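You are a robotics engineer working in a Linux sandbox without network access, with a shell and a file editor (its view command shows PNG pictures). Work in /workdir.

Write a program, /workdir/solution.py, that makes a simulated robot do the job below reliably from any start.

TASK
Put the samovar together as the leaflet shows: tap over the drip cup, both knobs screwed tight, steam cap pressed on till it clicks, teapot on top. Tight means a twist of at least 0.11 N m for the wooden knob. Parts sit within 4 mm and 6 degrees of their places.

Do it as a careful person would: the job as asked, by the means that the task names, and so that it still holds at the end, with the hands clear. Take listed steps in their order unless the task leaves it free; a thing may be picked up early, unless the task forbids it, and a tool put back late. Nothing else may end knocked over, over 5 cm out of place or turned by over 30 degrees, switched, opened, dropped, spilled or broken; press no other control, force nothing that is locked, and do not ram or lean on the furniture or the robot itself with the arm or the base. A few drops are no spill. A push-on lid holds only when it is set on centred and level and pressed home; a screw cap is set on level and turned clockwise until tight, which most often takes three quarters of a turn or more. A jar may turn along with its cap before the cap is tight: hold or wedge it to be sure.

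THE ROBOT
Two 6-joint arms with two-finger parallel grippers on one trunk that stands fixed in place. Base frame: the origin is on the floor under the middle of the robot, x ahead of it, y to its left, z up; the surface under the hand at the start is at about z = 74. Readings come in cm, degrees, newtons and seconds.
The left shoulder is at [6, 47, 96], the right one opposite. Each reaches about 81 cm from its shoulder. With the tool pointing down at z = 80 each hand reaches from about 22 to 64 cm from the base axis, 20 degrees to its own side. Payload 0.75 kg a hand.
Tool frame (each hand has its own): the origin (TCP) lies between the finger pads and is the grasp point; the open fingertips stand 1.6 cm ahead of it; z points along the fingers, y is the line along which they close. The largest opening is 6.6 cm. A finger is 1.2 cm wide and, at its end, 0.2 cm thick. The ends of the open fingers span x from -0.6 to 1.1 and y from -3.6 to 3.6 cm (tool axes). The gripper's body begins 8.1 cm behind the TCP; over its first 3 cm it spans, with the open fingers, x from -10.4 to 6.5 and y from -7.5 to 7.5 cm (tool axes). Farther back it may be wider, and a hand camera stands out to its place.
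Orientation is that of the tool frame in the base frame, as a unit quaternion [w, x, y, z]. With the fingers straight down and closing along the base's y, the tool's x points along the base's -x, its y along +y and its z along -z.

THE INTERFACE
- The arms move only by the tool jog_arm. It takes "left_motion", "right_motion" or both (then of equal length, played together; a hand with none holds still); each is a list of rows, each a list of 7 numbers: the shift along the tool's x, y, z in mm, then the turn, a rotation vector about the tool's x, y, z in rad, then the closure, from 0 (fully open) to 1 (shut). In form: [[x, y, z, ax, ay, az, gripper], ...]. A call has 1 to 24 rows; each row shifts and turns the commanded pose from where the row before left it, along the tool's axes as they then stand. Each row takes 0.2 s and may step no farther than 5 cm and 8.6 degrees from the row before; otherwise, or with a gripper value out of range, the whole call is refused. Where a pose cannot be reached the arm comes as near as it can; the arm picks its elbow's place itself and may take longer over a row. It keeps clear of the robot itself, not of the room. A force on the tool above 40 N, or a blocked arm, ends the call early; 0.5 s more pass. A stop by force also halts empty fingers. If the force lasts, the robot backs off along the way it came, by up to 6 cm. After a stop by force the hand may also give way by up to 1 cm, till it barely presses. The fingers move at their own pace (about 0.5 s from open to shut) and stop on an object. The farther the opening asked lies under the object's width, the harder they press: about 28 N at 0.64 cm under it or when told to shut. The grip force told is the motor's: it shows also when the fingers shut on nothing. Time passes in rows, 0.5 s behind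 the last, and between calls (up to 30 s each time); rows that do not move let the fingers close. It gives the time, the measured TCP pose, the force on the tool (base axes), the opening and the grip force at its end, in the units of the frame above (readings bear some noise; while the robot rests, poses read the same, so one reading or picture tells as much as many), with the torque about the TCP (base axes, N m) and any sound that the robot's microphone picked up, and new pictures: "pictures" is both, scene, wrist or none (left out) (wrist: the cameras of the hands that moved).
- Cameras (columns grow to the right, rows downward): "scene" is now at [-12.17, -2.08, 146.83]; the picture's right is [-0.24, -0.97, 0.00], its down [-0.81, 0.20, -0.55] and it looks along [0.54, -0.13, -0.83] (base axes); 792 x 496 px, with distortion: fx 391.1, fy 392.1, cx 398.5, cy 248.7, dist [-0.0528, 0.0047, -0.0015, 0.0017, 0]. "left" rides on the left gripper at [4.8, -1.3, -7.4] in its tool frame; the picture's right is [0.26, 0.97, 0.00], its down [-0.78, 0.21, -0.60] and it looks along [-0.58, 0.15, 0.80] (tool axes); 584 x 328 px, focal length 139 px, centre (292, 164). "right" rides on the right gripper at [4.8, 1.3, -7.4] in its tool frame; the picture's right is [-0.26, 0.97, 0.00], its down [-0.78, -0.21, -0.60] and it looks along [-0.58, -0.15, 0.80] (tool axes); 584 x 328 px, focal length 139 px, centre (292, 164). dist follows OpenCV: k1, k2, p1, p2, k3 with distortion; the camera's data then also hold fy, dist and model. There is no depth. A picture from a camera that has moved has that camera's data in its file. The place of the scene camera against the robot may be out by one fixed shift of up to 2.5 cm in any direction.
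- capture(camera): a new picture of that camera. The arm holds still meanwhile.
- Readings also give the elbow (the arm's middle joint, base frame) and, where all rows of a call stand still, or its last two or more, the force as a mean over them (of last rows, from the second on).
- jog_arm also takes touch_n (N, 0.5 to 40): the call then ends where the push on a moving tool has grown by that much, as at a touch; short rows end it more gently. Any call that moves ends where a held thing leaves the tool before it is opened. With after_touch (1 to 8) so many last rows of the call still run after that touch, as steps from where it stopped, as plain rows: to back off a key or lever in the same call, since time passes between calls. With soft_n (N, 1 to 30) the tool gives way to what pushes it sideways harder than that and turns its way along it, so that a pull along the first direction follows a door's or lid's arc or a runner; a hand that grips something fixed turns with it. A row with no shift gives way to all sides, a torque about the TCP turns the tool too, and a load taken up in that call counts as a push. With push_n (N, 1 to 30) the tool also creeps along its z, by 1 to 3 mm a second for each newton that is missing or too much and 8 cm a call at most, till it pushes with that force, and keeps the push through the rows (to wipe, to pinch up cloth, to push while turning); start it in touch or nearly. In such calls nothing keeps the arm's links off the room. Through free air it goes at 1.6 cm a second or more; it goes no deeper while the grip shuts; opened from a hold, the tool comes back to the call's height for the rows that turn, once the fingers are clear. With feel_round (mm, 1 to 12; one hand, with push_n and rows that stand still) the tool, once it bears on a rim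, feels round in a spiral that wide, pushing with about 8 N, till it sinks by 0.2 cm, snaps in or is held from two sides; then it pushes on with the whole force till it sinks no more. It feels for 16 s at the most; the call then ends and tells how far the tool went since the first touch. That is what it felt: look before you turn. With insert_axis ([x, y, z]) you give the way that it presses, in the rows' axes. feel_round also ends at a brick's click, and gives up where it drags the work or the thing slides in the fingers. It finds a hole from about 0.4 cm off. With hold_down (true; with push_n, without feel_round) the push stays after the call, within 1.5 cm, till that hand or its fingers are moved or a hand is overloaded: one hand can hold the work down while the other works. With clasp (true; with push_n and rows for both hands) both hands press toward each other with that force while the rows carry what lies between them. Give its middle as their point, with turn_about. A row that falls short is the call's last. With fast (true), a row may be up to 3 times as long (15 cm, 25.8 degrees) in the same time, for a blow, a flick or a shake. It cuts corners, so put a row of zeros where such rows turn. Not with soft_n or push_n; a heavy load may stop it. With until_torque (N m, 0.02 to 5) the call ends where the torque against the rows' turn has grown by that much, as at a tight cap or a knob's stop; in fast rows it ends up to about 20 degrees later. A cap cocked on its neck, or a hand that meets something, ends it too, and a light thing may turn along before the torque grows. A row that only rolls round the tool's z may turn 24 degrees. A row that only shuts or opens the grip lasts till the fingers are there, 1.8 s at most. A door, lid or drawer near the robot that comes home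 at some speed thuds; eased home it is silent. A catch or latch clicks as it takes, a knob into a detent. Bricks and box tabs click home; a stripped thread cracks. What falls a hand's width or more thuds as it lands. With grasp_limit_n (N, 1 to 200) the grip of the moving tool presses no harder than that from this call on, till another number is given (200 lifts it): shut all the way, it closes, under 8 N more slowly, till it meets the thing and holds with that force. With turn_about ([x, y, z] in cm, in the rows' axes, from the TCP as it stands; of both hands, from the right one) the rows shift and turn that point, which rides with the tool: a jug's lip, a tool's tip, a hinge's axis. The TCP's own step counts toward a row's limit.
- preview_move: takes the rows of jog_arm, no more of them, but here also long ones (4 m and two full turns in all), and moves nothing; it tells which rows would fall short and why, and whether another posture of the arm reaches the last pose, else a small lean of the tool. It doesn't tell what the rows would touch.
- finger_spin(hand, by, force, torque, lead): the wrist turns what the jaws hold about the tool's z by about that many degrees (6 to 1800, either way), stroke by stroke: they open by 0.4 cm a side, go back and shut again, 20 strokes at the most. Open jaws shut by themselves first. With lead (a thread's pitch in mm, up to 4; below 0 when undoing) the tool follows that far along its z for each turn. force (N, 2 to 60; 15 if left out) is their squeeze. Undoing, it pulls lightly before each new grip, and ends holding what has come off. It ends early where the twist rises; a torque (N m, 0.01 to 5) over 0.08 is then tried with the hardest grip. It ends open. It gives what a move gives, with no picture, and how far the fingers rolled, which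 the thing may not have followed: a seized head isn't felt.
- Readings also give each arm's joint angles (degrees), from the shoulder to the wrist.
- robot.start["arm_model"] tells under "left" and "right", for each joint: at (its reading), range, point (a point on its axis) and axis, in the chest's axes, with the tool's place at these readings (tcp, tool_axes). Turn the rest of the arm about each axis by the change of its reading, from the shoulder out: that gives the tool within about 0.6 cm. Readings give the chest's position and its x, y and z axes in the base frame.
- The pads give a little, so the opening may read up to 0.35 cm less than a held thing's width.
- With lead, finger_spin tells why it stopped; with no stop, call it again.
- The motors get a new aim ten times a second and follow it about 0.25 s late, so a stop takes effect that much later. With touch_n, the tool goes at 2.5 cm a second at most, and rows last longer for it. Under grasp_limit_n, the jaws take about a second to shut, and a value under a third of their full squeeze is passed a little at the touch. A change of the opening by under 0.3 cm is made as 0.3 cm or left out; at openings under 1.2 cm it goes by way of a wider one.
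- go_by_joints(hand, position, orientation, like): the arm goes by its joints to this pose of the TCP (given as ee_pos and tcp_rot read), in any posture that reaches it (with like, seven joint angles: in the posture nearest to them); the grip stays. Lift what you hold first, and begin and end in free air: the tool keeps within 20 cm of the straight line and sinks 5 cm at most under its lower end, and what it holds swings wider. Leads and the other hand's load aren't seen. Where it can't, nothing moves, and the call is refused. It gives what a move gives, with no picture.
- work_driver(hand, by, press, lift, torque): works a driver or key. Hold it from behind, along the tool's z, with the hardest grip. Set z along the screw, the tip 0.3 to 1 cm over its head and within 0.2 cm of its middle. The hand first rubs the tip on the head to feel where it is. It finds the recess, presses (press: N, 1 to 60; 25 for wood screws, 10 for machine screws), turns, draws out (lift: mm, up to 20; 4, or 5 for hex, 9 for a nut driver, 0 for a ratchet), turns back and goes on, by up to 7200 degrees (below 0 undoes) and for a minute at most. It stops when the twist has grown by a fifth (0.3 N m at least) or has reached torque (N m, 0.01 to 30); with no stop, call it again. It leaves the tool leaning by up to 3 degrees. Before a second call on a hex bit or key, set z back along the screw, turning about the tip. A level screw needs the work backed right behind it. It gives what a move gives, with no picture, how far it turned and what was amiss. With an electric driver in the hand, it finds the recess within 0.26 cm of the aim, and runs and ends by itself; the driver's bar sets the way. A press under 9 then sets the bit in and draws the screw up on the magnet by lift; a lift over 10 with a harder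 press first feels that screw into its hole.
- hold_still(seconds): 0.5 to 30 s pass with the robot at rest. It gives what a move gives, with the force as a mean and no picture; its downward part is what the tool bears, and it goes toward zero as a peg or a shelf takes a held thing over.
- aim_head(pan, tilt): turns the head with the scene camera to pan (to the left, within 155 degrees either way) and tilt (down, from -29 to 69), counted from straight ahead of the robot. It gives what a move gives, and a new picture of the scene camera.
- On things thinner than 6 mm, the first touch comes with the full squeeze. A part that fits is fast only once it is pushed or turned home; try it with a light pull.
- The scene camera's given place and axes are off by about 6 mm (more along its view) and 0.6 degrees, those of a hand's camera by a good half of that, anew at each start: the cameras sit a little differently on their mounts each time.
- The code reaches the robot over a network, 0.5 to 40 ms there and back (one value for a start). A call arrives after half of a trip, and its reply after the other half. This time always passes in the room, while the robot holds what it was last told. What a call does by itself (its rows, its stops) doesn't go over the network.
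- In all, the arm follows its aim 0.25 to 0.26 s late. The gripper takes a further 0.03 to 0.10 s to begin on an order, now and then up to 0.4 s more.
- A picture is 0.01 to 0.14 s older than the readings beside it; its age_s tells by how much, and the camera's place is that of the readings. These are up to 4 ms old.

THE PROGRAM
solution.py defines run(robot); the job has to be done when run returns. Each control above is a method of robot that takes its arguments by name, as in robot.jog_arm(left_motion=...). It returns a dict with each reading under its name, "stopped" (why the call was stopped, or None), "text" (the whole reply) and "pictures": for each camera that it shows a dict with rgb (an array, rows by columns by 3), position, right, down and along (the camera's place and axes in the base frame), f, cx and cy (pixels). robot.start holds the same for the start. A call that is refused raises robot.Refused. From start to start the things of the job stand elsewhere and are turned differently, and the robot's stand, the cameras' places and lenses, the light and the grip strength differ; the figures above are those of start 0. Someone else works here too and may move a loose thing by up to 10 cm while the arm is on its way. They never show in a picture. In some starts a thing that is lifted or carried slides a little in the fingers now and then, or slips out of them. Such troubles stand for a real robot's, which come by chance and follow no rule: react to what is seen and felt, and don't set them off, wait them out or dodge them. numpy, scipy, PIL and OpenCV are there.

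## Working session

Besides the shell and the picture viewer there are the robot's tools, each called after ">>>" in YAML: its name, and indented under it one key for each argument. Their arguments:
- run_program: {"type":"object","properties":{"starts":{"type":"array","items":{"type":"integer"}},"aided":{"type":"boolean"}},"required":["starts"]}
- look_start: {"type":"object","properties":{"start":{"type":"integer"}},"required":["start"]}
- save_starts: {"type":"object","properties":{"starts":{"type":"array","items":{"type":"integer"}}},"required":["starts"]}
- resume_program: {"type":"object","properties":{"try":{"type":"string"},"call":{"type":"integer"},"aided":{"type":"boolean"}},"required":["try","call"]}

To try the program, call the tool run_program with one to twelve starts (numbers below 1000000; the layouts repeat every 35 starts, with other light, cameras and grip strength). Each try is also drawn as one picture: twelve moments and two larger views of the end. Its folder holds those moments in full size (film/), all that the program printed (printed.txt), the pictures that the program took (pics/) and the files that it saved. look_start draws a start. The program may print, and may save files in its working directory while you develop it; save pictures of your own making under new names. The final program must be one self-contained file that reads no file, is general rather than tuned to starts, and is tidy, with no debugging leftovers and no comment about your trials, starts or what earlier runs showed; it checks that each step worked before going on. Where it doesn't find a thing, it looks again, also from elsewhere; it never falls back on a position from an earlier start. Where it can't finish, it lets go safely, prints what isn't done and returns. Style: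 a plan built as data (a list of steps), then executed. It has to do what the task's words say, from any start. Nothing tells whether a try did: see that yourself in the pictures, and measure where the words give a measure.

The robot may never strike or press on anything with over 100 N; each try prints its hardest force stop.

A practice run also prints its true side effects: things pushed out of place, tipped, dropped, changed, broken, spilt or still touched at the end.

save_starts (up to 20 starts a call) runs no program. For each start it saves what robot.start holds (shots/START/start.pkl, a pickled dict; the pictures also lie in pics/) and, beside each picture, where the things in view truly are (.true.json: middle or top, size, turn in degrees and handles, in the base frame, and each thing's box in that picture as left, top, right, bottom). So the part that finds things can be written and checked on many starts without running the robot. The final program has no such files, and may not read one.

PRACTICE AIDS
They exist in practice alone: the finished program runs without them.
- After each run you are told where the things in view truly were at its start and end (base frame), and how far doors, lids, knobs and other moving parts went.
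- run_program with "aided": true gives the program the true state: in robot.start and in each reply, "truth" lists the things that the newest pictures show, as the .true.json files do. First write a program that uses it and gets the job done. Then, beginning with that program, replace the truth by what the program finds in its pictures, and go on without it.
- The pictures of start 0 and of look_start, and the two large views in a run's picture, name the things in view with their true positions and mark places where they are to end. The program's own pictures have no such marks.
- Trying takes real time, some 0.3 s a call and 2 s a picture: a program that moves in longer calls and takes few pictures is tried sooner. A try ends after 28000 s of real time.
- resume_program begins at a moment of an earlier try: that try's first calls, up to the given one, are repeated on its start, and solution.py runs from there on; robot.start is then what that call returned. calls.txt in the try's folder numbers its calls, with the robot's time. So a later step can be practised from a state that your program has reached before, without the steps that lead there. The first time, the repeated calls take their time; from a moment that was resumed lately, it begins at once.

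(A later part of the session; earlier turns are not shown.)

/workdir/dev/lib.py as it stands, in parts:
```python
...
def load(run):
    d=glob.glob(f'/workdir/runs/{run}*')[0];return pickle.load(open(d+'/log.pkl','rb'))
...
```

```bash
cd /workdir/runs; grep -l "does not click" 0[4-6]*/say.txt; echo; for r in $(grep -l "does not click" 0[5-6]*/say.txt); do echo == $r; n=$(grep -n "TROUBLE the steam cap does not click" $r | head -1 | cut -d: -f1); sed -n "1,$((n+3))p" $r | grep -E "LEG steam|  press|poke|sunk|SOUND|TROUBLE" | tail -22 | sed 's/\[ */[/g; s/  */ /g; s/ \]/]/g; s/\([0-9]*\.[0-9][0-9]\)[0-9]*/\1/g' | awk '/LEG steam/{p=1} p' | cut -c1-150 | tail -20; done
```

```text
043_start231/say.txt
051_start245/say.txt
052_start243/say.txt
057_start253/say.txt
063_start299/say.txt
064_start315/say.txt
064_start316/say.txt
065_start331/say.txt

== 051_start245/say.txt
[743] LEG steam cap right cost 5.3 True [63. -3. 74.] -> [32. -0. 93.] yaw -67 lean 0 tilt 48
[772] poke [0. 0.] True [0.01 0.01 0.3 -0.37 0.23 -0.22] TRUE z [93.1, 95.3] c [31.0, -0.2, 94.2] tilt 2 yaw 29.0 belief-err [0.82 -0.04 -0.09]
[772] sunk 0.55
[786] press 4.84 96.68 [0.2, 1.9, 4.6] [0.14 0.07 -0.03]
[787] press 7.56 96.67 [-1.3, -2.1, 5.9] [0.21 0.09 -0.03]
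[788] press 8.21 96.67 [-0.5, -1.3, 8.8] [0.19 0.09 -0.04]
[789] press 12.5 96.66 [0.6, 4.7, 11.9] [0.23 0.05 -0.04]
[790] press 12.46 96.66 [0.0, -1.1, 12.7] [0.23 0.06 -0.04]
[791] press 13.19 96.66 [-0.1, 2.2, 12.9] [0.23 0.06 -0.05]
[792] press 14.11 96.66 [0.7, 1.7, 14.5] [0.23 0.05 -0.04]
[793] press 6.11 94.79 [0.0, -2.8, 1.5] [-0.23 -0.17 -1.93]
[796] TROUBLE the steam cap does not click
[798] LEG steam cap right cost 3.3 True [32. -0. 93.] -> [32. -0. 93.] yaw -38 lean 0 tilt 0
== 052_start243/say.txt
[921] LEG steam cap left cost 10.8 False [57. 22. 76.] -> [51. 37. 75.] yaw -87 lean 89 tilt 46
[950] LEG steam cap left cost 3.6 True [52. 37. 75.] -> [45. 13. 93.] yaw -112 lean 0 tilt 54
[979] poke [0. 0.] False [0.08 -0.15 0.65 -0.49 0.71 0.33] TRUE z [92.9, 96.3] c [45.6, 11.9, 94.6] tilt 138 yaw -166.0 belief-err [-0.72 0.48 -1.97]
[979] sunk 0.20
[989] poke [0. 0.] False [0.12 -0.06 0.65 -0.49 0.69 0.3] TRUE z [92.9, 96.3] c [45.7, 12.0, 94.6] tilt 138 yaw -166.0 belief-err [-0.78 0.47 -1.97]
[989] sunk 0.20
[998] poke [0.27 0.] False [0.3 -0.08 0.66 -0.21 0.88 -0.01] TRUE z [92.9, 96.3] c [45.8, 12.0, 94.6] tilt 138 yaw -167.0 belief-err [-0.71 0.46 -1.96
[998] sunk 0.19
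[1008] poke [-0.27 0.] False [-0.26 -0.04 0.82 -0.61 0.5 0.17] TRUE z [92.9, 96.3] c [45.2, 11.9, 94.6] tilt 138 yaw -167.0 belief-err [-0.67 0.6 -1.8
[1008] sunk 0.03
[1019] poke [0.14 0.23] False [0.36 0.05 0.81 -1.03 0.69 0.48] TRUE z [92.9, 96.3] c [45.8, 12.0, 94.6] tilt 138 yaw -166.0 belief-err [-0.65 0.57 -1.
[1019] sunk 0.04
[1032] poke [-0.14 -0.23] True [-0.45 -0.55 0.1 0.06 0.9 -0.73] TRUE z [92.2, 95.5] c [45.0, 11.4, 93.9] tilt 139 yaw -167.0 belief-err [-0.64 0.59 -1
[1032] sunk 0.75
[1051] TROUBLE the steam cap does not click
== 057_start253/say.txt
[916] LEG steam cap left cost 2.1 True [60. 25. 74.] -> [45. 10. 93.] yaw -14 lean 0 tilt 10
[940] poke [0. 0.] True [-0.01 0.01 0.32 0.06 0.13 0.05] TRUE z [93.1, 95.2] c [45.2, 9.5, 94.2] tilt 1 yaw 87.0 belief-err [-0.42 0.39 -0.1]
[940] sunk 0.53
[959] press 7.23 96.62 [0.6, -0.2, 6.3] [-0.06 -0.19 -0.2]
[960] press 10.32 96.61 [1.6, -1.0, 10.5] [-0.1 -0.22 -0.21]
[961] press 12.58 96.55 [1.0, -1.7, 12.3] [-0.29 -0.18 -0.27]
[962] press 10.32 96.54 [-1.6, 1.0, 10.5] [-0.27 -0.17 -0.28]
[963] press 15.77 96.54 [-1.1, -0.6, 14.8] [-0.27 -0.16 -0.28]
[964] press 16.31 96.55 [-0.8, 0.6, 15.5] [-0.31 -0.14 -0.28]
[965] press 19.02 96.53 [2.0, -2.9, 19.7] [-0.28 -0.16 -0.29]
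[966] press 19.66 96.53 [0.3, -0.4, 19.3] [-0.28 -0.15 -0.29]
[967] press 20.21 96.53 [-1.5, 0.6, 20.2] [-0.29 -0.11 -0.29]
[968] press 21.48 96.53 [-0.8, -1.9, 22.4] [-0.29 -0.11 -0.29]
[969] press 23.43 96.52 [-1.9, 0.8, 23.8] [-0.26 -0.11 -0.3]
[970] press 25.56 96.43 [1.6, -2.9, 25.7] [-0.05 -0.03 -0.39]
[971] press 28.72 96.43 [0.5, 0.0, 28.3] [-0.04 0.01 -0.39]
[972] press 32.78 96.41 [5.6, -5.1, 33.5] [0.16 0.02 -0.42]
[975] TROUBLE the steam cap does not click
[976] LEG steam cap left cost 3.4 True [45. 10. 93.] -> [45. 10. 93.] yaw -14 lean 0 tilt 0
== 063_start299/say.txt
[976] LEG steam cap right cost 3.3 True [45. -15. 74.] -> [31. 10. 93.] yaw -116 lean 0 tilt 30
[1002] poke [0. 0.] True [-0.07 -0.01 0.23 -0.28 0.15 0.16] TRUE z [93.0, 95.1] c [30.4, 10.3, 94.1] tilt 1 yaw -148.0 belief-err [0.28 -0.37 -0.09]
[1002] sunk 0.62
[1014] press 10.18 96.75 [0.9, 2.0, 9.7] [0.06 -0.05 -0.1]
[1015] press 6.61 96.76 [-0.9, -1.5, 7.0] [0.03 -0.16 -0.09]
[1016] press 9.72 96.71 [-0.5, -3.4, 9.1] [-0.06 -0.18 -0.14]
[1017] press 13.9 96.66 [0.6, 4.4, 14.1] [0.02 -0.19 -0.19]
[1018] press 13.66 96.66 [0.0, 3.5, 14.4] [-0.02 -0.23 -0.19]
[1019] press 15.51 96.64 [-1.4, -1.3, 14.7] [0.02 -0.2 -0.21]
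[1020] press 16.56 96.63 [-1.7, -2.4, 16.7] [0.02 -0.22 -0.22]
[1021] press 19.98 96.63 [0.2, 2.1, 20.7] [0. -0.21 -0.22]
[1022] press 22.9 96.63 [0.0, 4.0, 23.0] [-0.05 -0.16 -0.22]
[1023] press 23.98 96.48 [-0.7, 7.7, 23.4] [-0.83 0.16 -0.37]
[1024] press 26.81 96.43 [0.2, 9.5, 26.8] [-1.05 0.25 -0.42]
[1025] press 28.79 96.47 [-1.0, 10.7, 30.1] [-1.12 0.07 -0.38]
[1026] press 31.18 96.46 [-2.3, 8.0, 30.2] [-1.21 -0.03 -0.39]
[1027] press 35.07 96.50 [-2.4, 12.8, 35.6] [-1.17 -0.33 -0.35]
[1030] TROUBLE the steam cap does not click
[1031] LEG steam cap left cost 3.1 True [31. 10. 93.] -> [31. 10. 93.] yaw -116 lean 0 tilt 0
== 064_start315/say.txt
[687] LEG steam cap right cost 5.3 True [63. -3. 74.] -> [32. -0. 93.] yaw -68 lean 0 tilt 48
[720] poke [0. 0.] True [-0.04 -0.05 0.31 -0.45 0.22 -0.11] TRUE z [93.1, 95.3] c [30.6, -0.3, 94.2] tilt 2 yaw 28.0 belief-err [0.81 -0.01 -0.08]
[720] sunk 0.54
[736] press 6.23 96.70 [0.2, 0.6, 6.1] [0.07 -0.04 -0.01]
[737] press 9.82 96.68 [0.0, 3.0, 9.5] [0.11 -0.13 -0.03]
[738] press 9.99 96.68 [-0.2, -0.8, 9.6] [0.12 -0.13 -0.03]
[739] press 10.27 96.69 [-0.2, 1.0, 11.1] [0.12 -0.13 -0.02]
[740] press 11.37 96.68 [-0.2, 0.7, 12.5] [0.11 -0.13 -0.03]
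[741] press 12.92 96.22 [0.1, 0.7, 11.5] [0.18 -0.23 -0.49]
[742] press 9.78 95.85 [-0.3, 1.3, 9.1] [-0.17 -0.28 -0.87]
[745] TROUBLE the steam cap does not click
[747] LEG steam cap right cost 3.2 True [31. -0. 93.] -> [31. -0. 93.] yaw -53 lean 0 tilt 0
== 064_start316/say.txt
[713] LEG steam cap right cost 2.1 True [55. -23. 74.] -> [33. 3. 93.] yaw -31 lean 0 tilt 10
[745] poke [0. 0.] True [0.03 -0.06 0.3 -0.65 0.33 -0.34] TRUE z [92.9, 95.1] c [33.8, 3.0, 94.0] tilt 1 yaw -33.0 belief-err [-0.67 0.09 0.12]
[745] sunk 0.55
[765] press 9.44 95.98 [2.1, 3.3, 9.4] [-0.02 -0.04 -0.81]
[768] TROUBLE the steam cap does not click
[770] LEG steam cap left cost 3.2 True [33. 3. 93.] -> [33. 3. 93.] yaw -60 lean 0 tilt 0
== 065_start331/say.txt
[670] LEG steam cap right cost 4.1 True [38. -11. 74.] -> [32. 5. 93.] yaw -90 lean 0 tilt 48
[695] poke [0. 0.] True [0.1 0.06 0.2 -0.02 0.35 -0.38] TRUE z [93.0, 95.2] c [31.5, 5.1, 94.1] tilt 2 yaw 166.0 belief-err [0.14 0.26 -0.07]
[695] sunk 0.65
[708] press 4.99 96.71 [0.9, 1.0, 5.2] [0.13 0.1 -0.02]
[709] press 7.88 96.69 [0.9, -0.5, 8.9] [0.15 0.07 -0.04]
[710] press 11.86 96.65 [0.4, 1.3, 11.0] [0.1 0.02 -0.08]
[711] press 13.21 96.65 [0.0, 3.1, 13.9] [0.12 0.03 -0.08]
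[712] press 14.37 96.64 [0.0, 2.5, 13.8] [0.09 0.07 -0.09]
[713] press 16.89 96.63 [0.4, 2.4, 16.9] [0.09 0. -0.1]
[714] SOUND heard: thud
[714] press 12.88 94.49 [0.9, -0.1, 9.5] [0.32 -0.76 -2.26]
[717] TROUBLE the steam cap does not click
[719] LEG steam cap left cost 3.1 True [32. 5. 93.] -> [32. 5. 93.] yaw 75 lean 0 tilt 0
```

```bash
cd /workdir; cat dev/src/88_approach.py dev/src/75_grips.py
```

```text
# ---------------------------------------------------------------- approach

POKES = np.array([(0, 0)] * 2 + [turn(Z, angle)[:2, 0] * .27 for angle in (0, 180, 60, 240, 120, 300)]
                 + [turn(Z, angle)[:2, 0] * .48 for angle in range(30, 390, 60)])
THREAD, PITCH = .6, .1  # cm that a knob goes down while it is screwed on, and in one turn
TIPPING = 1.7  # N on the tap that begin to tip the urn
UNSEEN = .28  # the share of its marks under which the urn is taken to be tipped
SUNK = .11  # cm by which a knob on its stud lies lower than on the stud's tip


class Approach:
    """A held part on its way down into a seat that is depth deep, at a place in the frame of what it goes onto."""

    def __init__(self, rig, hand, name, onto, place, depth):
        self.rig, self.belief, self.arm = rig, rig.belief, rig.arms[hand]
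        self.name, self.onto, self.place, self.depth = name, onto, place, depth
        self.gives_way = bool(onto) and STEPS[name].finish == 'drop'
        self.run_up = 1.2 if self.gives_way else .5

    @property
    def goal(self):
        return self.belief.pose(self.onto) @ self.place

    @property
    def height(self):
        return self.belief.pose(self.name)[2, 3] - self.goal[2, 3]

    def tool(self, height, aside=(0, 0)):
        """The tool's pose that has the part so high over its goal."""
        return shift(aside, height) @ self.goal @ inv(self.belief.offsets[self.name])

    def settle(self, tool, across, up):
        self.arm.settle(tool, self.belief.offsets[self.name][:3, 3], across, up)
        say('  settled', between(self.goal, self.belief.pose(self.name)) * [1, 1, 1, 57, 57, 57], true_gap(self.rig, self.name))  #dev

    def watch(self, creep):
        """Look, and insist that a place on the table is still free, or else that part and foot are where they are believed."""
        shows = self.rig.watch(self.arm.hand, self.name, creep)
        if not self.onto:
            if gaps_to(self.name, self.goal[None], self.rig.things([self.name]))[0] < .5:
                raise Trouble(f'the place for the {self.name} is taken')
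        elif not shows:
            raise Trouble(f'the {self.name} does not hang as it was taken')
        elif self.rig.foot_astray():
            raise Trouble('the foot has moved')

    def hover(self):
        self.arm.glide(self.tool(self.depth + self.run_up + .5))
        self.watch(.03)

    def aim(self, aside=(0, 0), across=.07):
        """Come to where a dip leads to the seat's mouth, or so far aside from it."""
        start = self.arm.before_dip(self.tool(self.depth - .12, aside), self.run_up + .12)
        self.arm.glide(start)
        self.settle(start, across, .2)

    def poke(self, aside, deep=.5):
        """Let the part down till it is so deep inside the seat, or on its rim. False: it pushed a seat that gives way."""
        self.aim(aside)
        free = self.arm.dip(self.height - self.depth + deep, TIPPING if self.gives_way else 6.)
        say('  poke', aside, free, between(self.goal, self.belief.pose(self.name)) * [1, 1, 1, 57, 57, 57], true_gap(self.rig, self.name))  #dev
        return free or not self.gives_way

    def find_mouth(self):
        """Poke round about, short of the seat's bottom, till the part sinks past the rim; returns how far aside that was."""
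        deep, steady = min(.5, self.depth - .24), True
        for count, aside in enumerate(POKES):
            if count % 3 == 0 or not steady:
                self.hover()
            steady = self.poke(aside, deep)
            say(f'  sunk {self.depth - self.height:.2f}')  #dev
            if STEPS[self.onto].finish == 'centre':
                self.belief.loosen(self.onto, spread(.17, .02, .2, 1))
            if not steady:
                self.belief.loosen(self.onto, spread(.08, .02, .2, 2))
            elif self.depth - self.height > .66 * deep:
                return aside
        raise Trouble(f'the {self.name} does not go in')

    def upset(self):
        """Whether the seat has gone down under the part, so that what bears it no longer shows where it stood."""
        share = self.rig.spot(self.rig.picture(self.arm.hand), self.onto, PARTS[self.onto].shape)
        say('  upset?', share, true_gap(self.rig, self.onto))  #dev
        return share is not None and share < UNSEEN

    def insert(self):
        """Lower the part till it is nearly home; a ledge on the way is taken as a second mouth."""
        for _ in range(3):
            aside = self.find_mouth()
            for _ in range(int(2.5 * self.depth)):
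                if self.height > .85:
                    self.arm.glide(self.tool(max(self.height - .7, .7 if self.gives_way else .5), aside), free=False)
            if self.gives_way and self.upset():
                self.arm.glide(self.tool(self.depth + self.run_up, aside), pace=.15, free=False)
                self.belief.loosen(self.onto, spread(.15, .02, .2, 6))
                self.belief.loosen(self.name, self.rig.play(self.name, .3, 3))
            elif self.height < 1:
                return
            else:
                self.depth = self.height
        raise Trouble(f'the {self.name} sticks')

    def set_down(self, height, centred):
        """Bring the part to so high over its goal; where its seat will not centre it, the arm has to."""
        if self.depth:
            self.insert()
        else:
            self.hover()
            self.aim(across=.3)
        if self.onto and PARTS[self.name].shape.radius > SMALL:
            self.watch(.03)
            if lean(inv(self.goal) @ self.belief.pose(self.name)) > 6 or self.height > 1.2:
                raise Trouble(f'the {self.name} has caught on its seat')
        if centred:
            self.settle(self.tool(height), .07, .1)
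        else:
            self.arm.dip(self.height - height, resistance=3)

    def hooked(self):
        """Whether the lid comes along when the knob is lifted a little; if so, both are set down again."""
        lid, down = self.belief.pose(self.onto), self.arm.tool
        self.arm.glide(raised(down, .9), free=False)
        picture = self.rig.picture(self.arm.hand)
        lifted = refine(picture, LID, raised(lid, .2), lid, spread(.2, .4, 3, 2), self.rig.things([self.onto]))[0]
        say('  hooked?', ((lifted - lid) @ self.place)[2, 3], self.arm.tool[2, 3] - down[2, 3], true_gap(self.rig, self.onto))  #dev
        if ((lifted - lid) @ self.place)[2, 3] < .35:
            return False
        self.arm.glide(raised(down, -.1), free=False)
        return True

    def catch_thread(self):
        """Set a knob on its stud. It is on if it sinks deeper than it did beside the hole, or if it holds the lid."""
        self.hover()
        sideways, outward = unit(self.arm.tool[:2, 1]), self.goal[:2, 3] - self.belief.pose(self.onto)[:2, 3]
        self.poke(np.copysign(.6, sideways @ outward) * sideways)
        self.belief.gauge(self.name, self.onto, self.belief.pose(self.name)[:3, 3], Z, self.depth - self.height, .02)
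        on_tip = self.arm.joints
        for aside in POKES:
            if self.hooked():
                return
            self.hover()
            self.poke(aside)
            say(f'  sunk {self.belief.tool(self.arm.hand, on_tip)[0][2, 3] - self.arm.tool[2, 3]:.2f}')  #dev
            if self.belief.tool(self.arm.hand, on_tip)[0][2, 3] - self.arm.tool[2, 3] > SUNK:
                return
        raise Trouble(f'the {self.name} does not find its stud')
# ---------------------------------------------------------------- grips

Grips = namedtuple('Grips', 'tools width opening rise load drawback')
ANY_TURN, ONE_WAY, UPRIGHT = tuple(range(0, 360, 15)), (0,), shift(0, 0, TABLE)
FLATS = ANY_TURN[1::2]  # the round parts have twelve sides, and keep their turn only in a grip on two of these
NO_LIFTING = 99.  # the load of a grip that serves only to slide or turn a part
# turns: those that leave the part as it was; rests: the ways in which it may be laid out; falls: those in which it may land
Part = namedtuple('Part', 'shape tone turns grips rests falls', defaults=[[UPRIGHT], []])


def either_way(*angles):
    return sorted({sign * angle for angle in angles for sign in (1, -1)})


def grips(shape, places, width, opening, azimuths=ONE_WAY, tilts=(0, 10, 20, 30, 40, 48, 54), load=0., pad=PAD, drawback=0., headroom=3.5):
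    """Tool poses in a part's frame that put the pads on both sides of a place, along its y, and clear the part."""
    tools = np.array([turn(Z, azimuth) @ place @ turn(Y, tilt) @ DOWN @ shift(-pad)
                      for place in places for azimuth in azimuths for tilt in either_way(*tilts)])
    balls = hand_balls(opening)
    tools = tools[clearance(apply(tools, balls[:, :3]), balls[:, 3], [(shape, np.eye(4))], False) > .02]
    return Grips(tools, width, opening, shape.height - places[0][2, 3] + headroom, load, drawback)


def across(shape, z, width, opening, **options):
    return grips(shape, [shift(0, 0, z)], width, opening, **options)


def on_wall(shape, radius, z, width, opening, **options):
    return grips(shape, [shift(0, radius, z), shift(0, -radius, z)], width, opening, **options)


def by_ends(shape, length, opening, **options):
    return grips(shape, shift(0, 0, length / 2) @ turn(X, (90, -90)), length, opening, tilts=(0,), **options)


def lying(height, axis, tilt):
    return shift(0, 0, TABLE + height) @ turn(axis, tilt)


def on_belly(height, tilt, rolls):
    return list(lying(height, Y, tilt) @ turn(Z, rolls))


ALL_ROUND = (0, 15, 35, 45, 55, 70, 90, 110, 125, 135, 143)
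KNOB_PART = Part(KNOB, 'brown', ANY_TURN, [
    across(KNOB, 2.3, 2.5, 4.4, tilts=ALL_ROUND, pad=PAD * Z), by_ends(KNOB, 3.6, 5.4, pad=.9 * Z)],
    rests=[UPRIGHT, lying(1.26, Y, 92)])
KEY_BY_FACES = across(KEY, 4.6, .54, 3., tilts=(0, 10, 20, 30, 40, 48, 54, 75))
KEY_PART = Part(KEY, 'brass', (0, 180), [
    KEY_BY_FACES, across(KEY, 4.5, 3.2, 5., azimuths=(90,), tilts=(48, 54, 100), pad=np.array([.3, 0, 1.25]), drawback=4.)],
    falls=[lying(1.35, X, 99.5), lying(.44, Y, 75)])
CAP_PART = Part(CAP, 'brass', ANY_TURN, [
    across(CAP, 1.2, 1.9, 3.8, tilts=(0, 10, 20, 30, 40, 48, 54, 70, 90, 110)),
    across(CAP, 1., 1.9, 3.8, tilts=(135, 143), pad=np.array([.15, 0, 1.])),
    by_ends(CAP, 2.1, 3.8, pad=np.array([.15, 0, 1.]), drawback=2.)],
    falls=[lying(.94, Y, 89), lying(1.79, Y, 135.5), lying(2.1, Y, 180)])
URN_PART = Part(URN, 'brass', ONE_WAY, [
    across(URN, 15.8, 4.8, WIDEST, azimuths=FLATS, load=6.8),
    across(URN, 17.2, 4.8, WIDEST, azimuths=FLATS, tilts=(0, 15, 30), load=NO_LIFTING)],
    falls=on_belly(2.2, 42.7, (22.5, -22.5, -67.5, -112.5, -157.5, 157.5)))
TEAPOT_PART = Part(TEAPOT, 'white', ONE_WAY, [
    across(TEAPOT, 7.8, 5.45, WIDEST, azimuths=FLATS, load=1.5),
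    across(TEAPOT, 7.7, 5.45, WIDEST, azimuths=either_way(59, 90, 126), tilts=(20, 30, 40, 48, 56, 70, 78, 85),
           load=1.5, drawback=6., headroom=5.)],
    falls=on_belly(2.7, 67, either_way(54, 90, 126)) + on_belly(5.5, 106, either_way(65)))
PARTS = {
    'leaflet': Part(LEAFLET, 'white', ONE_WAY, []),
    'urn': URN_PART,
    'foot': Part(FOOT, 'brass', ONE_WAY, [on_wall(FOOT, 3.9, 5.1, .6, 2.6, azimuths=FLATS, load=3.),
                                          on_wall(FOOT, 3.9, 5.8, .6, 2.6, azimuths=FLATS, load=3., drawback=2.),
                                          grips(FOOT, shift(CUP, 2.5) @ turn(Z, FLATS), 5.2, WIDEST, load=1., drawback=5.5)]),
    'ring lid': Part(LID, 'brass', ONE_WAY, [across(LID, 2.25, 5.8, WIDEST, azimuths=FLATS, load=2., headroom=5.)]),
    'teapot': TEAPOT_PART,
    'crown': Part(CROWN, 'brass', ANY_TURN, [on_wall(CROWN, 4.15, 4.3, .25, 2., load=.8)]),
    'key block': Part(BLOCK, 'wood', (0, 180), []),
    'grate': Part(GRATE, 'black', ANY_TURN, [across(GRATE, 1.7, 1.2, 3., load=.8)]),
    'teapot lid': Part(TEAPOT_LID, 'white', ANY_TURN, [across(TEAPOT_LID, 2.5, 1.56, 3.4)]),
    'ash pan': Part(PAN, 'steel', ANY_TURN, [across(PAN, 1.4, 1.1, 2.4, tilts=(0, 8, 16)), across(PAN, 1.3, 5.2, WIDEST)]),
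    'tap key': KEY_PART,
    'first knob': KNOB_PART,
    'second knob': KNOB_PART,
    'steam cap': CAP_PART,
}
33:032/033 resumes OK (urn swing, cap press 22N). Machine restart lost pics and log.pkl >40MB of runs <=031
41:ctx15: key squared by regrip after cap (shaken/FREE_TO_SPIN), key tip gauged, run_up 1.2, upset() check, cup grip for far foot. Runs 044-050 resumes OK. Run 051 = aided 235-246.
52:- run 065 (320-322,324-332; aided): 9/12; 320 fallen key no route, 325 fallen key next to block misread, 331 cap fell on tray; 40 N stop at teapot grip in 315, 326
```

```bash
cd /workdir; grep -n -A4 "^CAP\|^FALLEN_CAP\|^LID\|^KEY \|^BLOCK" dev/src/50_parts.py | cut -c1-220; cat dev/src/55_hand.py; python3 - <<'E'
import json,glob
f=sorted(glob.glob('/workdir/shots/*/pics/*scene*.true.json'))[0]
d=json.load(open(f))
for t in (d if isinstance(d,list) else d.get('things',d)):
    if 'cap' in str(t)[:60]: print(t)
E
```

```text
97:KEY = Shape(
98-    6.3, [], [(0, 0, .6, 0, 2.4), (0, 0, .9, 2.4, 2.8)] + [(x, 0, .35, 3 + abs(x), 6.3 - abs(x) / 2) for x in np.arange(-1.25, 1.3, .5)],
99-    opaque=[(0, 0, .8, 2.5, 2.7)] + [(x, 0, .22, 2.8 + 1.2 * abs(x), 6.1 - abs(x) / 2) for x in np.arange(-1.2, 1.3, .3)],
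100-    outlines=key_outline, screen=[(0, 0, .9, 0, 3), (0, 0, 1.6, 3, 6.3)])
101:LID = Shape(
102-    3.4, [ring(8.1, .9, WARM), ring(7.56, 1, LINE), ring(3.97, 1, LINE), ring(2.55, 3.4, DARK), ring(.27, 1.84, DARK, at=NIPPLE)],
103-    [(0, 0, 8.1, 0, 1, 2.55), (0, 0, 2.95, 1, 3.4, 2.55), (*NIPPLE, .5, 1, 1.9)] + [(*at, .3, 1, 1.7) for at in STUDS],
104-    opaque=[(0, 0, 2.45, 1, 3.3), (0, 0, 2.9, 1.1, 2.9)], outlines=lambda eye: stud_outlines(eye, ()))
105:LID_RINGS = Shape(3.4, LID.edges[:-1], LID.solid, LID.opaque)
106-KNOB = Shape(
107-    3.6, [ring(1.01, .13, GLINT, 1)], [(0, 0, 1.05, 0, 1.3), (0, 0, 1.25, 1.3, 3.6)],
108-    opaque=[(0, 0, .95, .05, 1.6), (0, 0, 1.18, 1.65, 3.05)], outlines=knob_outline)
109:CAP_PROFILE = [(.89, 0), (.92, 1.59), (.43, 2.1)]
110:CAP = Shape(2.1, [ring(.95, 1.59, BRIGHT, 1)], [(0, 0, .95, 0, 2.1)], outlines=lambda eye: [outline(CAP_PROFILE, WARM, eye)])
111:FALLEN_CAP = Shape(
112-    2.1, [ring(.92, 1.67, EITHER, 1), ring(.36, 2.1, EITHER), ring(.64, 0, EITHER, facing=-Z), ring(.92, 0, EITHER, facing=-Z)],
113-    CAP.solid, outlines=CAP.outlines)
114:CAP_BEFORE_BRASS = Shape(
115-    2.1, [ring(.95, 1.59, EITHER, 1), ring(.43, 2.1, EITHER)], CAP.solid, outlines=lambda eye: [outline(CAP_PROFILE, EITHER, eye)])
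116-CROWN = Shape(
117-    4.5, [ring(4.25, 4.5, WARM), ring(2.57, 3.19, DARK)],
118-    [(0, 0, 4.25, 3.2, 4.5, 4.05), (0, 0, 4.25, 2.8, 3.2, 2.55), (0, 0, 2.9, 0, 2.8, 2.55)],
--
128:BLOCK = Shape(
129-    2.2, [line(side @ [-a, b, 2.2], side @ [a, b, 2.2], side @ Y, WARM, -side @ Y)
130-          for side, a, b in [(turn(Z, angle)[:3, :3], *((3, 2), (2, 3))[angle // 90 % 2]) for angle in (0, 90, 180, 270)]],
131-    [(x, 0, 2.5, 0, 2.2) for x in (-1.3, 1.3)])
132-LEAFLET = Shape(
# ---------------------------------------------------------------- the hand
# A finger's y is counted from its pad.

TABLE, WIDEST = 74., 6.6
PAD = np.array([.15, 0, .8])
FINGER_SECTIONS = [(1.45, -.35, .7, .3), (1., -.5, .8, .5), (.4, -.75, .95, .75), (-.4, -1, 1.15, 1.1),
                   (-1.5, -1.4, 1.4, 1.5), (-2.9, -1.9, 1.7, 2), (-4.7, -2.6, 2.7, 2.6), (-6.8, -2.6, 2.6, 2.6)]
FINGER_HULLS = [[(x, y, z) for z, xs, ys in part for x in xs for y in ys] for part in (
    [(1.65, (-.35, .7), (0, .3)), (-3.6, (-2.2, 1.85), (.4, 2.2))],
    [(-3.6, (-2.2, 1.85), (.4, 2.2)), (-4.6, (-2.7, 2.8), (.5, 2.7)), (-7, (-2.8, 2.6), (.5, 2.7))])]


def finger_shape(hand):
    """The edges that the open fingers show to their hand's camera."""
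    edges = []
    for side in (1, -1):
        lines = [((-.42, .07, 1.3), (-2.64, .67, -5), (-1, -1, 0)), ((.71, .43, 1.45), (1.25, 1.33, -.9), (1, 1, .5))]
        if side == (1 if hand == 'left' else -1):
            lines.append(((.4, -.02, 1.58), (-.25, .03, 1.68), (0, -1, 1)))
        for start, end, outward in np.array(lines):
            start, end = (np.array([start, end]) + Y * WIDEST / 2) * [1, side, 1]
            edges.append(line(start, end, outward * [1, side, 1], DARK, pitch=.15))
    return Shape(0, edges, [(0, 0, WIDEST / 2, 0, 0)])


def hand_balls(opening):
    """Balls (x, y, z, radius) in the tool's frame that cover the fingers and the gripper."""
    balls = [(x, side * (opening + thick) / 2, z, thick / 2) for z, back, front, thick in FINGER_SECTIONS
             for x in np.linspace(back + thick / 2, front - thick / 2, 3) for side in (1, -1)]
    balls += [(x, y, -10, 2.4) for x in (-8.5, -5.3, -2, 1.3, 4.6) for y in (-5.8, -2, 2, 5.8)]
    return np.array(balls + [(4.8, 0, -8.2, 2.6), (0, 0, -14, 5), (0, 0, -19, 5)])


def arm_balls(hand, joints, balls):
    """Middles and radii of the balls that ride on the tool and of those that cover the forearm."""
    frames = chain(hand, joints)
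    forearm = apply(frames[2], np.outer(np.linspace(0, FOREARM, 7), Z))
    return np.concatenate([apply(frames[-1], balls[:, :3]), forearm], -2), np.r_[balls[:, 3], [5] * 7]
{'name': 'steam cap', 'centre': [62.4, -2.8, 75.0], 'size': [1.9, 1.9, 2.1], 'yaw': 96.0, 'tilt': 0, 'foot_top_z': [74.0, 76.1], 'box': [322, 162, 331, 172]}
```

```bash
cd /workdir; ls runs/065_start331/ runs/065_start331/pics | grep -v ck | head -20; ls runs/065_start331/pics | wc -l; cat dev/zoom.py; sed -n 697,718p runs/065_start331/calls.txt | cut -c1-200
```

```text
runs/065_start331/:
calls.txt
film
film.png
log.pkl
pics
printed.txt
say.txt
solution.py

runs/065_start331/pics:
000_left.json
000_left.png
000_right.json
000_right.png
000_scene.json
000_scene.png
003_scene.json
003_scene.png
004_scene.json
466
# zoom.py RUN call:cx:cy:half ... raw crops of wrist pictures
exec(open('lib.py').read())
ims=[];cache={}
for a in sys.argv[1:]:
    run,i,*b=a.split(':')
    if run not in cache: cache={run:load(run)[0]}
    r=cache[run][int(i)-1][2];h=list(r['pictures'])[0];cx,cy,s=map(int,b) if b else (292,170,40)
    im=r['pictures'][h]['rgb'][max(cy-s,0):cy+s,max(cx-s,0):cx+s];im=np.clip(255*(im/255.)**.8,0,255).astype(np.uint8)
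    im=cv2.resize(im,(300,300),interpolation=cv2.INTER_CUBIC);cv2.putText(im,a,(2,12),0,.45,(255,255,255));ims.append(im)
montage(ims,4)
697 1056.1 s jog_arm
698 1058.7 s jog_arm
699 1058.7 s capture
700 1060.5 s jog_arm
701 1061.9 s jog_arm
702 1063.0 s jog_arm
703 1064.2 s jog_arm
704 1065.3 s jog_arm
705 1066.5 s jog_arm
706 1067.6 s jog_arm
707 1068.7 s jog_arm
708 1070.1 s jog_arm
709 1071.2 s jog_arm
710 1072.4 s jog_arm
711 1073.5 s jog_arm
712 1074.6 s jog_arm
713 1075.8 s jog_arm
714 1077.1 s jog_arm
715 1078.9 s jog_arm
716 1080.4 s jog_arm
717 1081.7 s jog_arm
718 1083.1 s jog_arm
```

```bash
cd /workdir/dev; cat src/85_planner.py; cat tq9.py | head -30
```

```text
# ---------------------------------------------------------------- planner
# A hold is a hand with one of a part's grips. Costs tell how awkward a hold is; inf where it can't be had.

Leg = namedtuple('Leg', 'cost hand grips grip goal final')
NO_LEG = Leg(np.inf, *[None] * 5)
RELAY_COST, WAITING_COST = 4., 20.
RELAY_WEIGHTS = {'urn': 3, 'tap key': 2, 'ring lid': 1.5}
HANDOVER_WEIGHTS = {'urn': 5, 'first knob': .8, 'second knob': .8}
STUD_REACH, EASY_REACH = 54., 61.
MOST_MOVED = 12.  # cm that a missing part may be from where it was last seen
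PLACES = np.random.default_rng(0).uniform((22, -56, -180), (60, 56, 180), (1800, 3))


def reach_costs(hand, tools, rise, opening, load):
    """For an arm that comes straight down to each tool pose."""
    balls, tilts = hand_balls(opening), np.degrees(np.arccos(np.clip(-tools[..., 2, 2], -1, 1)))
    handy = (abs(tools[..., 2, 1]) < .14) & (tilts < 60)
    handy[handy] = (tools[handy][:, 2, :3] @ balls[:, :3].T - balls[:, 3]).min(1, initial=0) + tools[handy][:, 2, 3] > TABLE + .05
    joints = solve(hand, np.array([tools[handy], raised(tools[handy], rise)]))
    slack = leeway(joints).min(0)
    costs = np.full(tilts.shape, np.inf)
    costs[handy] = (np.where(slack > 3, 2.5 * np.exp(-slack / 7), np.inf) + .5 * (tilts[handy] / 40) ** 2
                    + .2 * (joints[0, :, 3] / 45) ** 2)
    if load > HEAVY:
        excess = torques(hand, joints[0], load)[:, 1] - MOST_TORQUE
        costs[handy] += np.where(excess < 0, 3 * np.exp(excess / .4), np.inf)
    return costs


def room_costs(hand, tools, rise, opening, things):
    """For the open hand that comes straight down to each tool pose among things."""
    joints = solve(hand, np.array([raised(tools, height) for height in np.linspace(0, rise, 3)]))
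    points, radii = arm_balls(hand, joints, hand_balls(opening))
    gaps = clearance(points, radii, things, False, 2.5).min(0)
    return np.where((gaps > .1) & (clearance(points[0], radii, []) > .05), 3 * np.exp(-gaps / .6), np.inf)


def swing_costs(hand, tools, others):
    """A slanted hand that rolls far between two poses tilts its load on the way, and a heavy one swings in the fingers."""
    roll = solve(hand, tools)[..., 3::2].sum(-1) - solve(hand, others)[..., 3::2].sum(-1)
    tilts = np.degrees(np.arccos(np.clip(-tools[..., 2, 2], -1, 1)))
    return np.where(tilts * (1 - np.cos(np.radians(roll) / 2)) > 13, np.inf, 0)


def heavy(name):
    return PARTS[name].grips[0].load > HEAVY


def carrying_costs(name, poses, other):
    """The costs by pose and hold of carrying a part between each pose and the other one."""
    if not heavy(name):
        return np.zeros((len(poses), 1))
    return np.hstack([swing_costs(hand, poses[:, None] @ grips.tools, other @ grips.tools)
                      for hand, grips in itertools.product(HANDS, PARTS[name].grips)])


def holds(name):
    return [(hand, grips, tool) for hand in HANDS for grips in PARTS[name].grips for tool in grips.tools]


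def holding_costs(name, poses, things=None, rise=0., most_load=np.inf):
    """The costs by the part's pose, its turn and the hold. Without things, only the reach counts."""
    turned, tables = poses[:, None] @ turn(Z, PARTS[name].turns), []
    for hand, grips in itertools.product(HANDS, PARTS[name].grips):
        tools, height = turned[:, :, None] @ grips.tools, max(rise, grips.rise)
        costs = reach_costs(hand, tools, height, grips.opening, min(grips.load, most_load))
        if things is not None and np.isfinite(costs).any():
            costs[np.isfinite(costs)] += room_costs(hand, tools[np.isfinite(costs)], height, grips.opening, things)
        tables.append(costs + grips.drawback)
    return np.concatenate(tables, -1)


def seating_costs(name, seat, things):
    costs = holding_costs(name, seat[None], things, STEPS[name].depth + 2.5)[0]
    if STEPS[name].finish == 'screw':
        costs[:, [tool[2, 2] > -.999 for _, _, tool in holds(name)]] = np.inf
    return costs


def cheapest_route(stops, ends):
    """The cost, the first hold and the rows of the cheapest way on from row 0.

    For each place, stops holds the costs by hold, and ends the cost of going from there straight to the seat.
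    """
    worth = ends
    for _ in range(3):
        arrivals = stops + RELAY_COST + worth[:, None]
        departures = stops + arrivals[1:].min(0)
        worth = np.minimum(ends, departures.min(1))
    rows = [0]
    while worth[rows[-1]] < ends[rows[-1]]:
        rows.append(1 + arrivals[1:, departures[rows[-1]].argmin()].argmin())
    return worth[0], departures[0].argmin(), rows


def make_leg(name, cost, hold, picks, puts, goal, final):
    """The leg with this hold, turned as suits best at its two ends."""
    hand, grips, tool = holds(name)[hold]
    first, last = (PARTS[name].turns[costs[:, hold].argmin()] for costs in (picks, puts))
    return Leg(cost, hand, grips, turn(Z, first) @ tool, goal @ turn(Z, last - first), final)


def slid(start, end, shares):
    step = between(start, end) * [1, 1, 0, 0, 0, 1]
    return np.array([nudge(start, step * share) for share in shares])


def gaps_to(name, poses, things, enough=4.):
    """How near a part would come to things in each of these poses; below 0 also where it would cover one."""
    balls, middles = shape_balls(PARTS[name].shape), np.reshape([middle_of(*thing) for thing in things], (-1, 3))
    covering = shape_gaps(PARTS[name].shape, apply(inv(poses), middles)).min(-1, initial=enough)
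    return np.minimum(covering, clearance(apply(poses, balls[:, :3]), balls[:, 3], things, False, enough))


def stacked(name, site):
    """Where a part ends if the foot stands at site."""
    step = STEPS[name]
    return site if step.onto is None else stacked(step.onto, site) @ shift(step.seat)


class Planner(Surveyor):
    """Chooses where the samovar is built, and how each part gets there."""

    def __init__(self, robot):
        super().__init__(robot)
        self.site, self.done, self.failed = None, [], []

    def loose(self):
        return [name for name in STEPS if name not in self.done]

    def reopen(self, name):
        self.done = [other for other in self.done if other != name]

    def seat(self, name):
        """Where a part is to end, reckoned from what is in place under it."""
        step = STEPS[name]
        if step.onto is None:
            return self.site
        return (self.belief.pose(step.onto) if step.onto in self.done else self.seat(step.onto)) @ shift(step.seat)

    def foot_astray(self):
        """Whether the foot, set up but not yet under the urn, has left its site."""
        if 'foot' not in self.done or 'urn' in self.belief.riders('foot'):
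            return False
        moved = between(self.site, self.belief.pose('foot'))
        return 'foot' not in self.known or norm(moved[:2]) > 2 or abs(moved[5]) > np.radians(10)

    def standing_costs(self, name, poses):
        """A part's base has to be on the table, and the rest of it had better be over it."""
        points = shape_balls(PARTS[name].shape)[:, :3]
        base, whole = (apply(poses, some[cv2.convexHull(np.float32(some[:, :2]), returnPoints=False)[:, 0]])
                       for some in (points[points[:, 1] > -6.5], points))
        firm, ahead = self.table_margins(base) > 1, whole[..., 0].min(-1) - PLATFORM_FRONT
        costs = .4 * np.maximum(-self.table_margins(whole), 0) + np.maximum(2 - ahead, 0)
        return np.where(firm & (ahead > 1), costs, np.inf)

    def sliding_costs(self, name, goals, room):
        """What it takes to slide a part to each goal and to clear so much room round it."""
        paths = np.array([slid(self.belief.pose(name), goal, np.linspace(.1, 1, 8)) for goal in goals])
        costs = self.standing_costs(name, paths[:, 2:]).max(1)
        costs[norm(goals - self.belief.pose(name), axis=(1, 2)) < .01] = 0
        for other, (shape, pose) in zip(self.known, self.things()):
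            if other not in (name, *self.belief.riders(name)):
                swept = gaps_to(name, paths, [(shape, pose)]).min(1) < 1.5
                covered = norm(goals[:, :2, 3] - pose[:2, 3], axis=1) < room + shape.radius
                weight = RELAY_WEIGHTS.get(other, 1) if other in self.loose() else 20
                costs += RELAY_COST * weight * (swept | covered & (other not in ('ash pan', 'grate', 'urn', 'leaflet'))) * (shape is not KNOB)
        return costs

    def building_cost(self, site, picks):
        """What it takes to bring all parts onto a foot at this site."""
        cost, things = 0, self.things(STEPS) + [(FOOT, site)]
        for name in self.loose()[1:]:
            puts = seating_costs(name, stacked(name, site), things).min(0)
            own_side = np.repeat(np.isfinite(picks[name]).reshape(2, -1).any(1), len(puts) // 2)
            relay = RELAY_COST * (RELAY_WEIGHTS.get(name, 1) + ~own_side * HANDOVER_WEIGHTS.get(name, .2)) + min(picks[name].min(), 5)
            cost += (np.minimum(picks[name], relay) + puts).min()
            things = things + [(PARTS[name].shape, stacked(name, site))]
            if np.isinf(cost):
                break
        return cost

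    def pair_knobs(self, site):
        """Give each knob the stud on its side."""
        knobs = [step.part for step in PLAN if step.finish == 'screw' and step.part in self.loose()]
        sides = np.array([(self.belief.pose(name)[1, 3], stacked(name, site)[1, 3]) for name in knobs])
        if len(knobs) == 2 and np.diff(sides, axis=0).prod() < 0:
            self.belief.swap(*knobs)

    def choose_site(self, reluctance):
        """Choose the place for the foot at which all can be done with the least ado. False: it stands there.

        Any slide costs at least reluctance, and a very short one is no choice, since the foot would not follow it.
        """
        start = self.belief.pose('foot')
        grid = np.array(list(itertools.product(np.arange(27, 52.), np.arange(-24, 25., 2), range(-165, 166, 15))))
        sites = np.vstack([start[None], placed_at(grid + [0, 0, heading(start[:3, 0])], UPRIGHT)])
        shoulders = np.array([SHOULDERS[hand][:2] for hand in HANDS])
        reaches = norm(apply(sites, np.c_[STUDS + [SOCKET], [0] * 3])[..., None, :2] - shoulders, axis=-1).min(-1)
        ways = norm(grid[:, :2] - start[:2, 3], axis=1) + abs(grid[:, 2]) / .9
        effort = np.r_[0, np.where(ways > 1.5, reluctance + ways / 10, np.inf)]
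        effort += np.exp((reaches - STUD_REACH - [0, 0, 4]) / .7).sum(1)
        guess = self.standing_costs('foot', sites)
        for name in self.loose()[1:]:
            shoulder = shoulders[norm(shoulders - self.belief.pose(name)[:2, 3], axis=1).argmin()]
            excess = norm(sites[:, :2, 3] - shoulder, axis=1) - EASY_REACH + 4 * (name == 'urn')
            guess += np.clip(excess / 2, 0, RELAY_COST) * RELAY_WEIGHTS.get(name, 1)
        best = np.union1d(np.argsort(effort + guess)[:400], 0)
        guess[best] -= self.standing_costs('foot', sites[best]).clip(0, 99)
        effort[best] += self.sliding_costs('foot', sites[best], 13)
        self.pair_knobs(start)
        picks = {name: holding_costs(name, self.lifting_place(name)[None], self.things(STEPS))[0].min(0) for name in STEPS}
        costs = {}
        for k in [0, *best[np.argsort((effort + guess)[best])][:60]]:
            if len(costs) < 14 or np.isinf(min(costs.values())):
                costs[k] = effort[k] + self.building_cost(sites[k], picks)
        if np.isinf(min(costs.values())):
            raise Trouble('no place on the table is fit to build on')
        self.site = sites[min(costs, key=costs.get)]
        self.pair_knobs(self.site)
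        return min(costs, key=costs.get) > 0

    def lifting_place(self, name):
        """Where a part is best lifted from: where it stands or, for a heavy one that is too far out, a place nearby."""
        start = self.belief.pose(name)
        if not heavy(name):
            return start
        steps = np.array([(0, 0, 0)] + list(itertools.product(range(-12, 1, 2), range(-8, 9, 2), [0])))
        goals = np.array([shift(step) @ start for step in steps])
        costs = holding_costs(name, goals).min((1, 2))
        costs[1:] += 2 + norm(steps[1:], axis=1) / 10 + self.sliding_costs(name, goals[1:], -np.inf)
        return goals[costs.argmin()]

    def spots(self, name, without=()):
        """Free places on the table for a part, upright or no farther from that than it is now, and what speaks against each."""
        pose = self.belief.pose(name)
        poses = placed_at(PLACES, UPRIGHT)
        rests = [rest for rest in PARTS[name].rests + PARTS[name].falls if 45 < lean(rest) < lean(pose) + 10]
        if self.toppled[name]:
            rests = [rest for rest in rests if abs(wrap(heading(rest[2]) - heading(pose[2]))) < 15]
        for k, rest in enumerate(rests):
            poses[k::3] = placed_at(PLACES[k::3], rest)
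        margins = self.table_margins(apply(poses, shape_balls(PARTS[name].shape)[:, :3]))
        gaps = gaps_to(name, poses, self.things([name, *without]), 8)
        costs = 2 * np.exp(-gaps / 3) + 3 * np.exp(-margins / 7) + norm(poses[:, :3, 3] - pose[:3, 3], axis=1) / 150
        if self.missing():
            costs += MOST_MOVED - gaps_to(name, poses, [(PARTS[lost].shape, self.belief.pose(lost)) for lost in self.missing()], MOST_MOVED)
        free = np.flatnonzero(np.minimum(gaps, margins) > 2)[:400]
        return poses[free], costs[free]

    def retry_costs(self, name):
        """By a part's turn and the hold: what speaks against taking it from about a tool pose that has failed before."""
        tools = self.belief.pose(name) @ turn(Z, PARTS[name].turns)[:, None] @ np.array([tool for _, _, tool in holds(name)])
        return sum(2 * np.exp(-norm((tools - tool) * [1, 1, 1, .3], axis=(-1, -2)) ** 2) for tool in self.failed)

    def next_leg(self, name, without=(), keep_clear=()):
        """The first leg of the cheapest way to a part's seat.

        The last leg is planned for the time when the part's turn comes, and starts outside keep_clear; where
        no such leg can be had, the part only waits outside it, within reach. A toppled part is first stood up.
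        """
        earlier = list(itertools.takewhile(lambda other: other != name, self.loose()))
        built = [(PARTS[other].shape, self.seat(other)) for other in earlier]
        now, then = self.things([name, *without]), self.things([name, *without, *earlier]) + built
        puts = seating_costs(name, self.seat(name), self.things(self.loose()) + built if earlier else now)

        def last_legs(poses, costs):
            gaps = gaps_to(name, poses, built + list(keep_clear))[:, None]
            ready = (gaps > 1.2) & ((poses[:, 2, 2:3] > .9) | (not self.toppled[name]))
            crowding = np.where(ready, 3 * np.exp((1.2 - gaps) / .7), np.inf)
            onward = carrying_costs(name, poses, self.seat(name)) + puts.min(0)
            return costs.min(1) + crowding + np.minimum(onward, WAITING_COST if keep_clear else np.inf)

        start = self.belief.pose(name)[None]
        picks = holding_costs(name, start, then) + self.retry_costs(name)
        direct = last_legs(start, picks).min()
        last = make_leg(name, direct, last_legs(start, picks).argmin(), picks[0], puts, self.seat(name), True)
        if direct < RELAY_COST + puts.min() + 2 or np.isinf(puts.min()):
            return last if np.isfinite(direct) else NO_LEG
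        spots, drawbacks = self.spots(name, without)
        spots, drawbacks = np.vstack([start, spots]), np.r_[0, drawbacks]
        stops = holding_costs(name, spots) + drawbacks[:, None, None] / 2
        ends, unsure, rows = last_legs(spots, stops).min(1), set(range(len(spots))), [0]
        swings = carrying_costs(name, spots, start)
        while unsure & set(rows):
            for row in unsure & set(rows):
                extra = drawbacks[row] / 2 if row else self.retry_costs(name)
                stops[row] = holding_costs(name, spots[row, None], now)[0] + extra
                ends[row] = last_legs(spots[row, None], holding_costs(name, spots[row, None], then) + extra).min()
                unsure.remove(row)
            cost, hold, rows = cheapest_route(stops.min(1) + swings, ends)
        if len(rows) > 1:
            return make_leg(name, cost, hold, stops[0], stops[rows[1]], spots[rows[1]], False)
        return last if np.isfinite(direct) else NO_LEG

    def slide_leg(self, name, goal, without=()):
        """The leg that slides a part as far toward a goal as one grip allows."""
        start, around = self.belief.pose(name), self.things([name, *without])
        for share in (1, .7, .5, .3, .2):
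            path = slid(start, goal, np.linspace(0, share, 5))
            worst = holding_costs(name, path, around, most_load=HEAVY).max(0) + self.retry_costs(name)
            if worst.min() < 6:
                break
        return make_leg(name, worst.min(), worst.min(0).argmin(), worst, worst, path[-1], share == 1)

    def leg_aside(self, name, leg):
        """The leg to a free place on the table for a part that is in the hand, away from the end of the leg that has failed."""
        spots, costs = self.spots(name)
        tools = spots @ leg.grip
        costs += RELAY_COST * (norm(spots[:, :2, 3] - leg.goal[:2, 3], axis=1) < 8)
        costs += reach_costs(leg.hand, tools, leg.grips.rise, leg.grips.opening, leg.grips.load)
        if heavy(name):
            costs += swing_costs(leg.hand, tools, self.arms[leg.hand].tool)
        near = np.isfinite(costs)
        if near.any():
            costs[near] += room_costs(leg.hand, tools[near], leg.grips.rise, leg.grips.opening, self.things([name]))
        if np.isinf(costs.min(initial=np.inf)):
            raise Trouble(f'no room to put the {name} down')
        return leg._replace(goal=spots[costs.argmin()], final=False)

    def blocker(self, name, plan, room):
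        """A loose part in a room (shape, pose) that has to go before plan(without) finds a leg for this one, if there is any."""
        gaps = {other: gaps_to(other, self.belief.pose(other)[None], [room])[0] for other in self.loose() if other not in (name, 'foot')}
        others = sorted((other for other in gaps if gaps[other] < 1.2),
                        key=lambda other: norm((self.belief.pose(other) - room[1])[:2, 3]) - PARTS[other].shape.radius)
        for count, other in enumerate(others, 1):
            if np.isfinite(plan(others[:count]).cost):
                return other
        return None
exec(open('lib.py').read())
class R: start={}
def risk2(self,name,tools,W=8,H=9.):
    shape, places = PARTS[name].shape, (tools @ self.belief.offsets[name])[..., None, :3, 3]
    heights = (places[..., 0, 2] - TABLE).clip(0)
    onto_things = clearance(places * [1, 1, 0] + Z * (TABLE + 2), np.array([min(shape.radius, 8)]), self.things([name]), False) < 1
    return 1 + heights/8 + W*((heights-4)/(H-4)).clip(0,1) + 8 * np.exp(-self.table_margins(places).clip(-5) / (4 + heights / 3)) + 2 * onto_things
tot=[]
for d in sorted(glob.glob('/workdir/runs/06[34]_start*')):
    for ck in sorted(glob.glob(d+'/ck*.pkl'),key=lambda f:int(f.split('ck')[-1][:-4])):
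        w,part=restore(R,open(ck,'rb').read())
        if part==sys.argv[1]: break
    name=part;leg=w.next_leg(name)
    if not leg.final: continue
    h=leg.hand;t0=raised(w.belief.pose(name)@leg.grip,3);t1=raised(leg.goal@leg.grip,STEPS[name].depth+2.5)
    w.belief.offsets[name]=inv(leg.grip);own=shape_balls(PARTS[name].shape)
    balls=np.vstack([hand_balls(leg.grips.width),np.c_[apply(inv(leg.grip),own[:,:3]),own[:,3]]])
    other=HANDS[h=='left']
    route=Route(h,solve(h,t0),solve(h,t1),balls,leg.grips.load,w.things([name])+[(RESTING_ARM, shift(20, SHOULDERS[other][1], 100))])
    out=[]
    for rk in (lambda t:w.risk(name,t),lambda t:risk2(w,name,t),lambda t:risk2(w,name,t,20)):
        way=route.safe_way(rk)
        if not way: out+=[np.nan]*2;continue
        p=way[0];rc=row_counts(h,p)*1.5*.2;P=(chain(h,p)[-1]@inv(leg.grip))[:,:3,3];hh=(P[1:,2]+P[:-1,2])/2-TABLE
        out+=[rc.sum(),rc[hh>6].sum()]
        if len(sys.argv)>2 and d[-3:] in sys.argv[2:]: print(P.round().astype(int).tolist())
    tot.append(out);print(d[-3:],np.round(out,1))
print(np.nanmean(tot,0))
```

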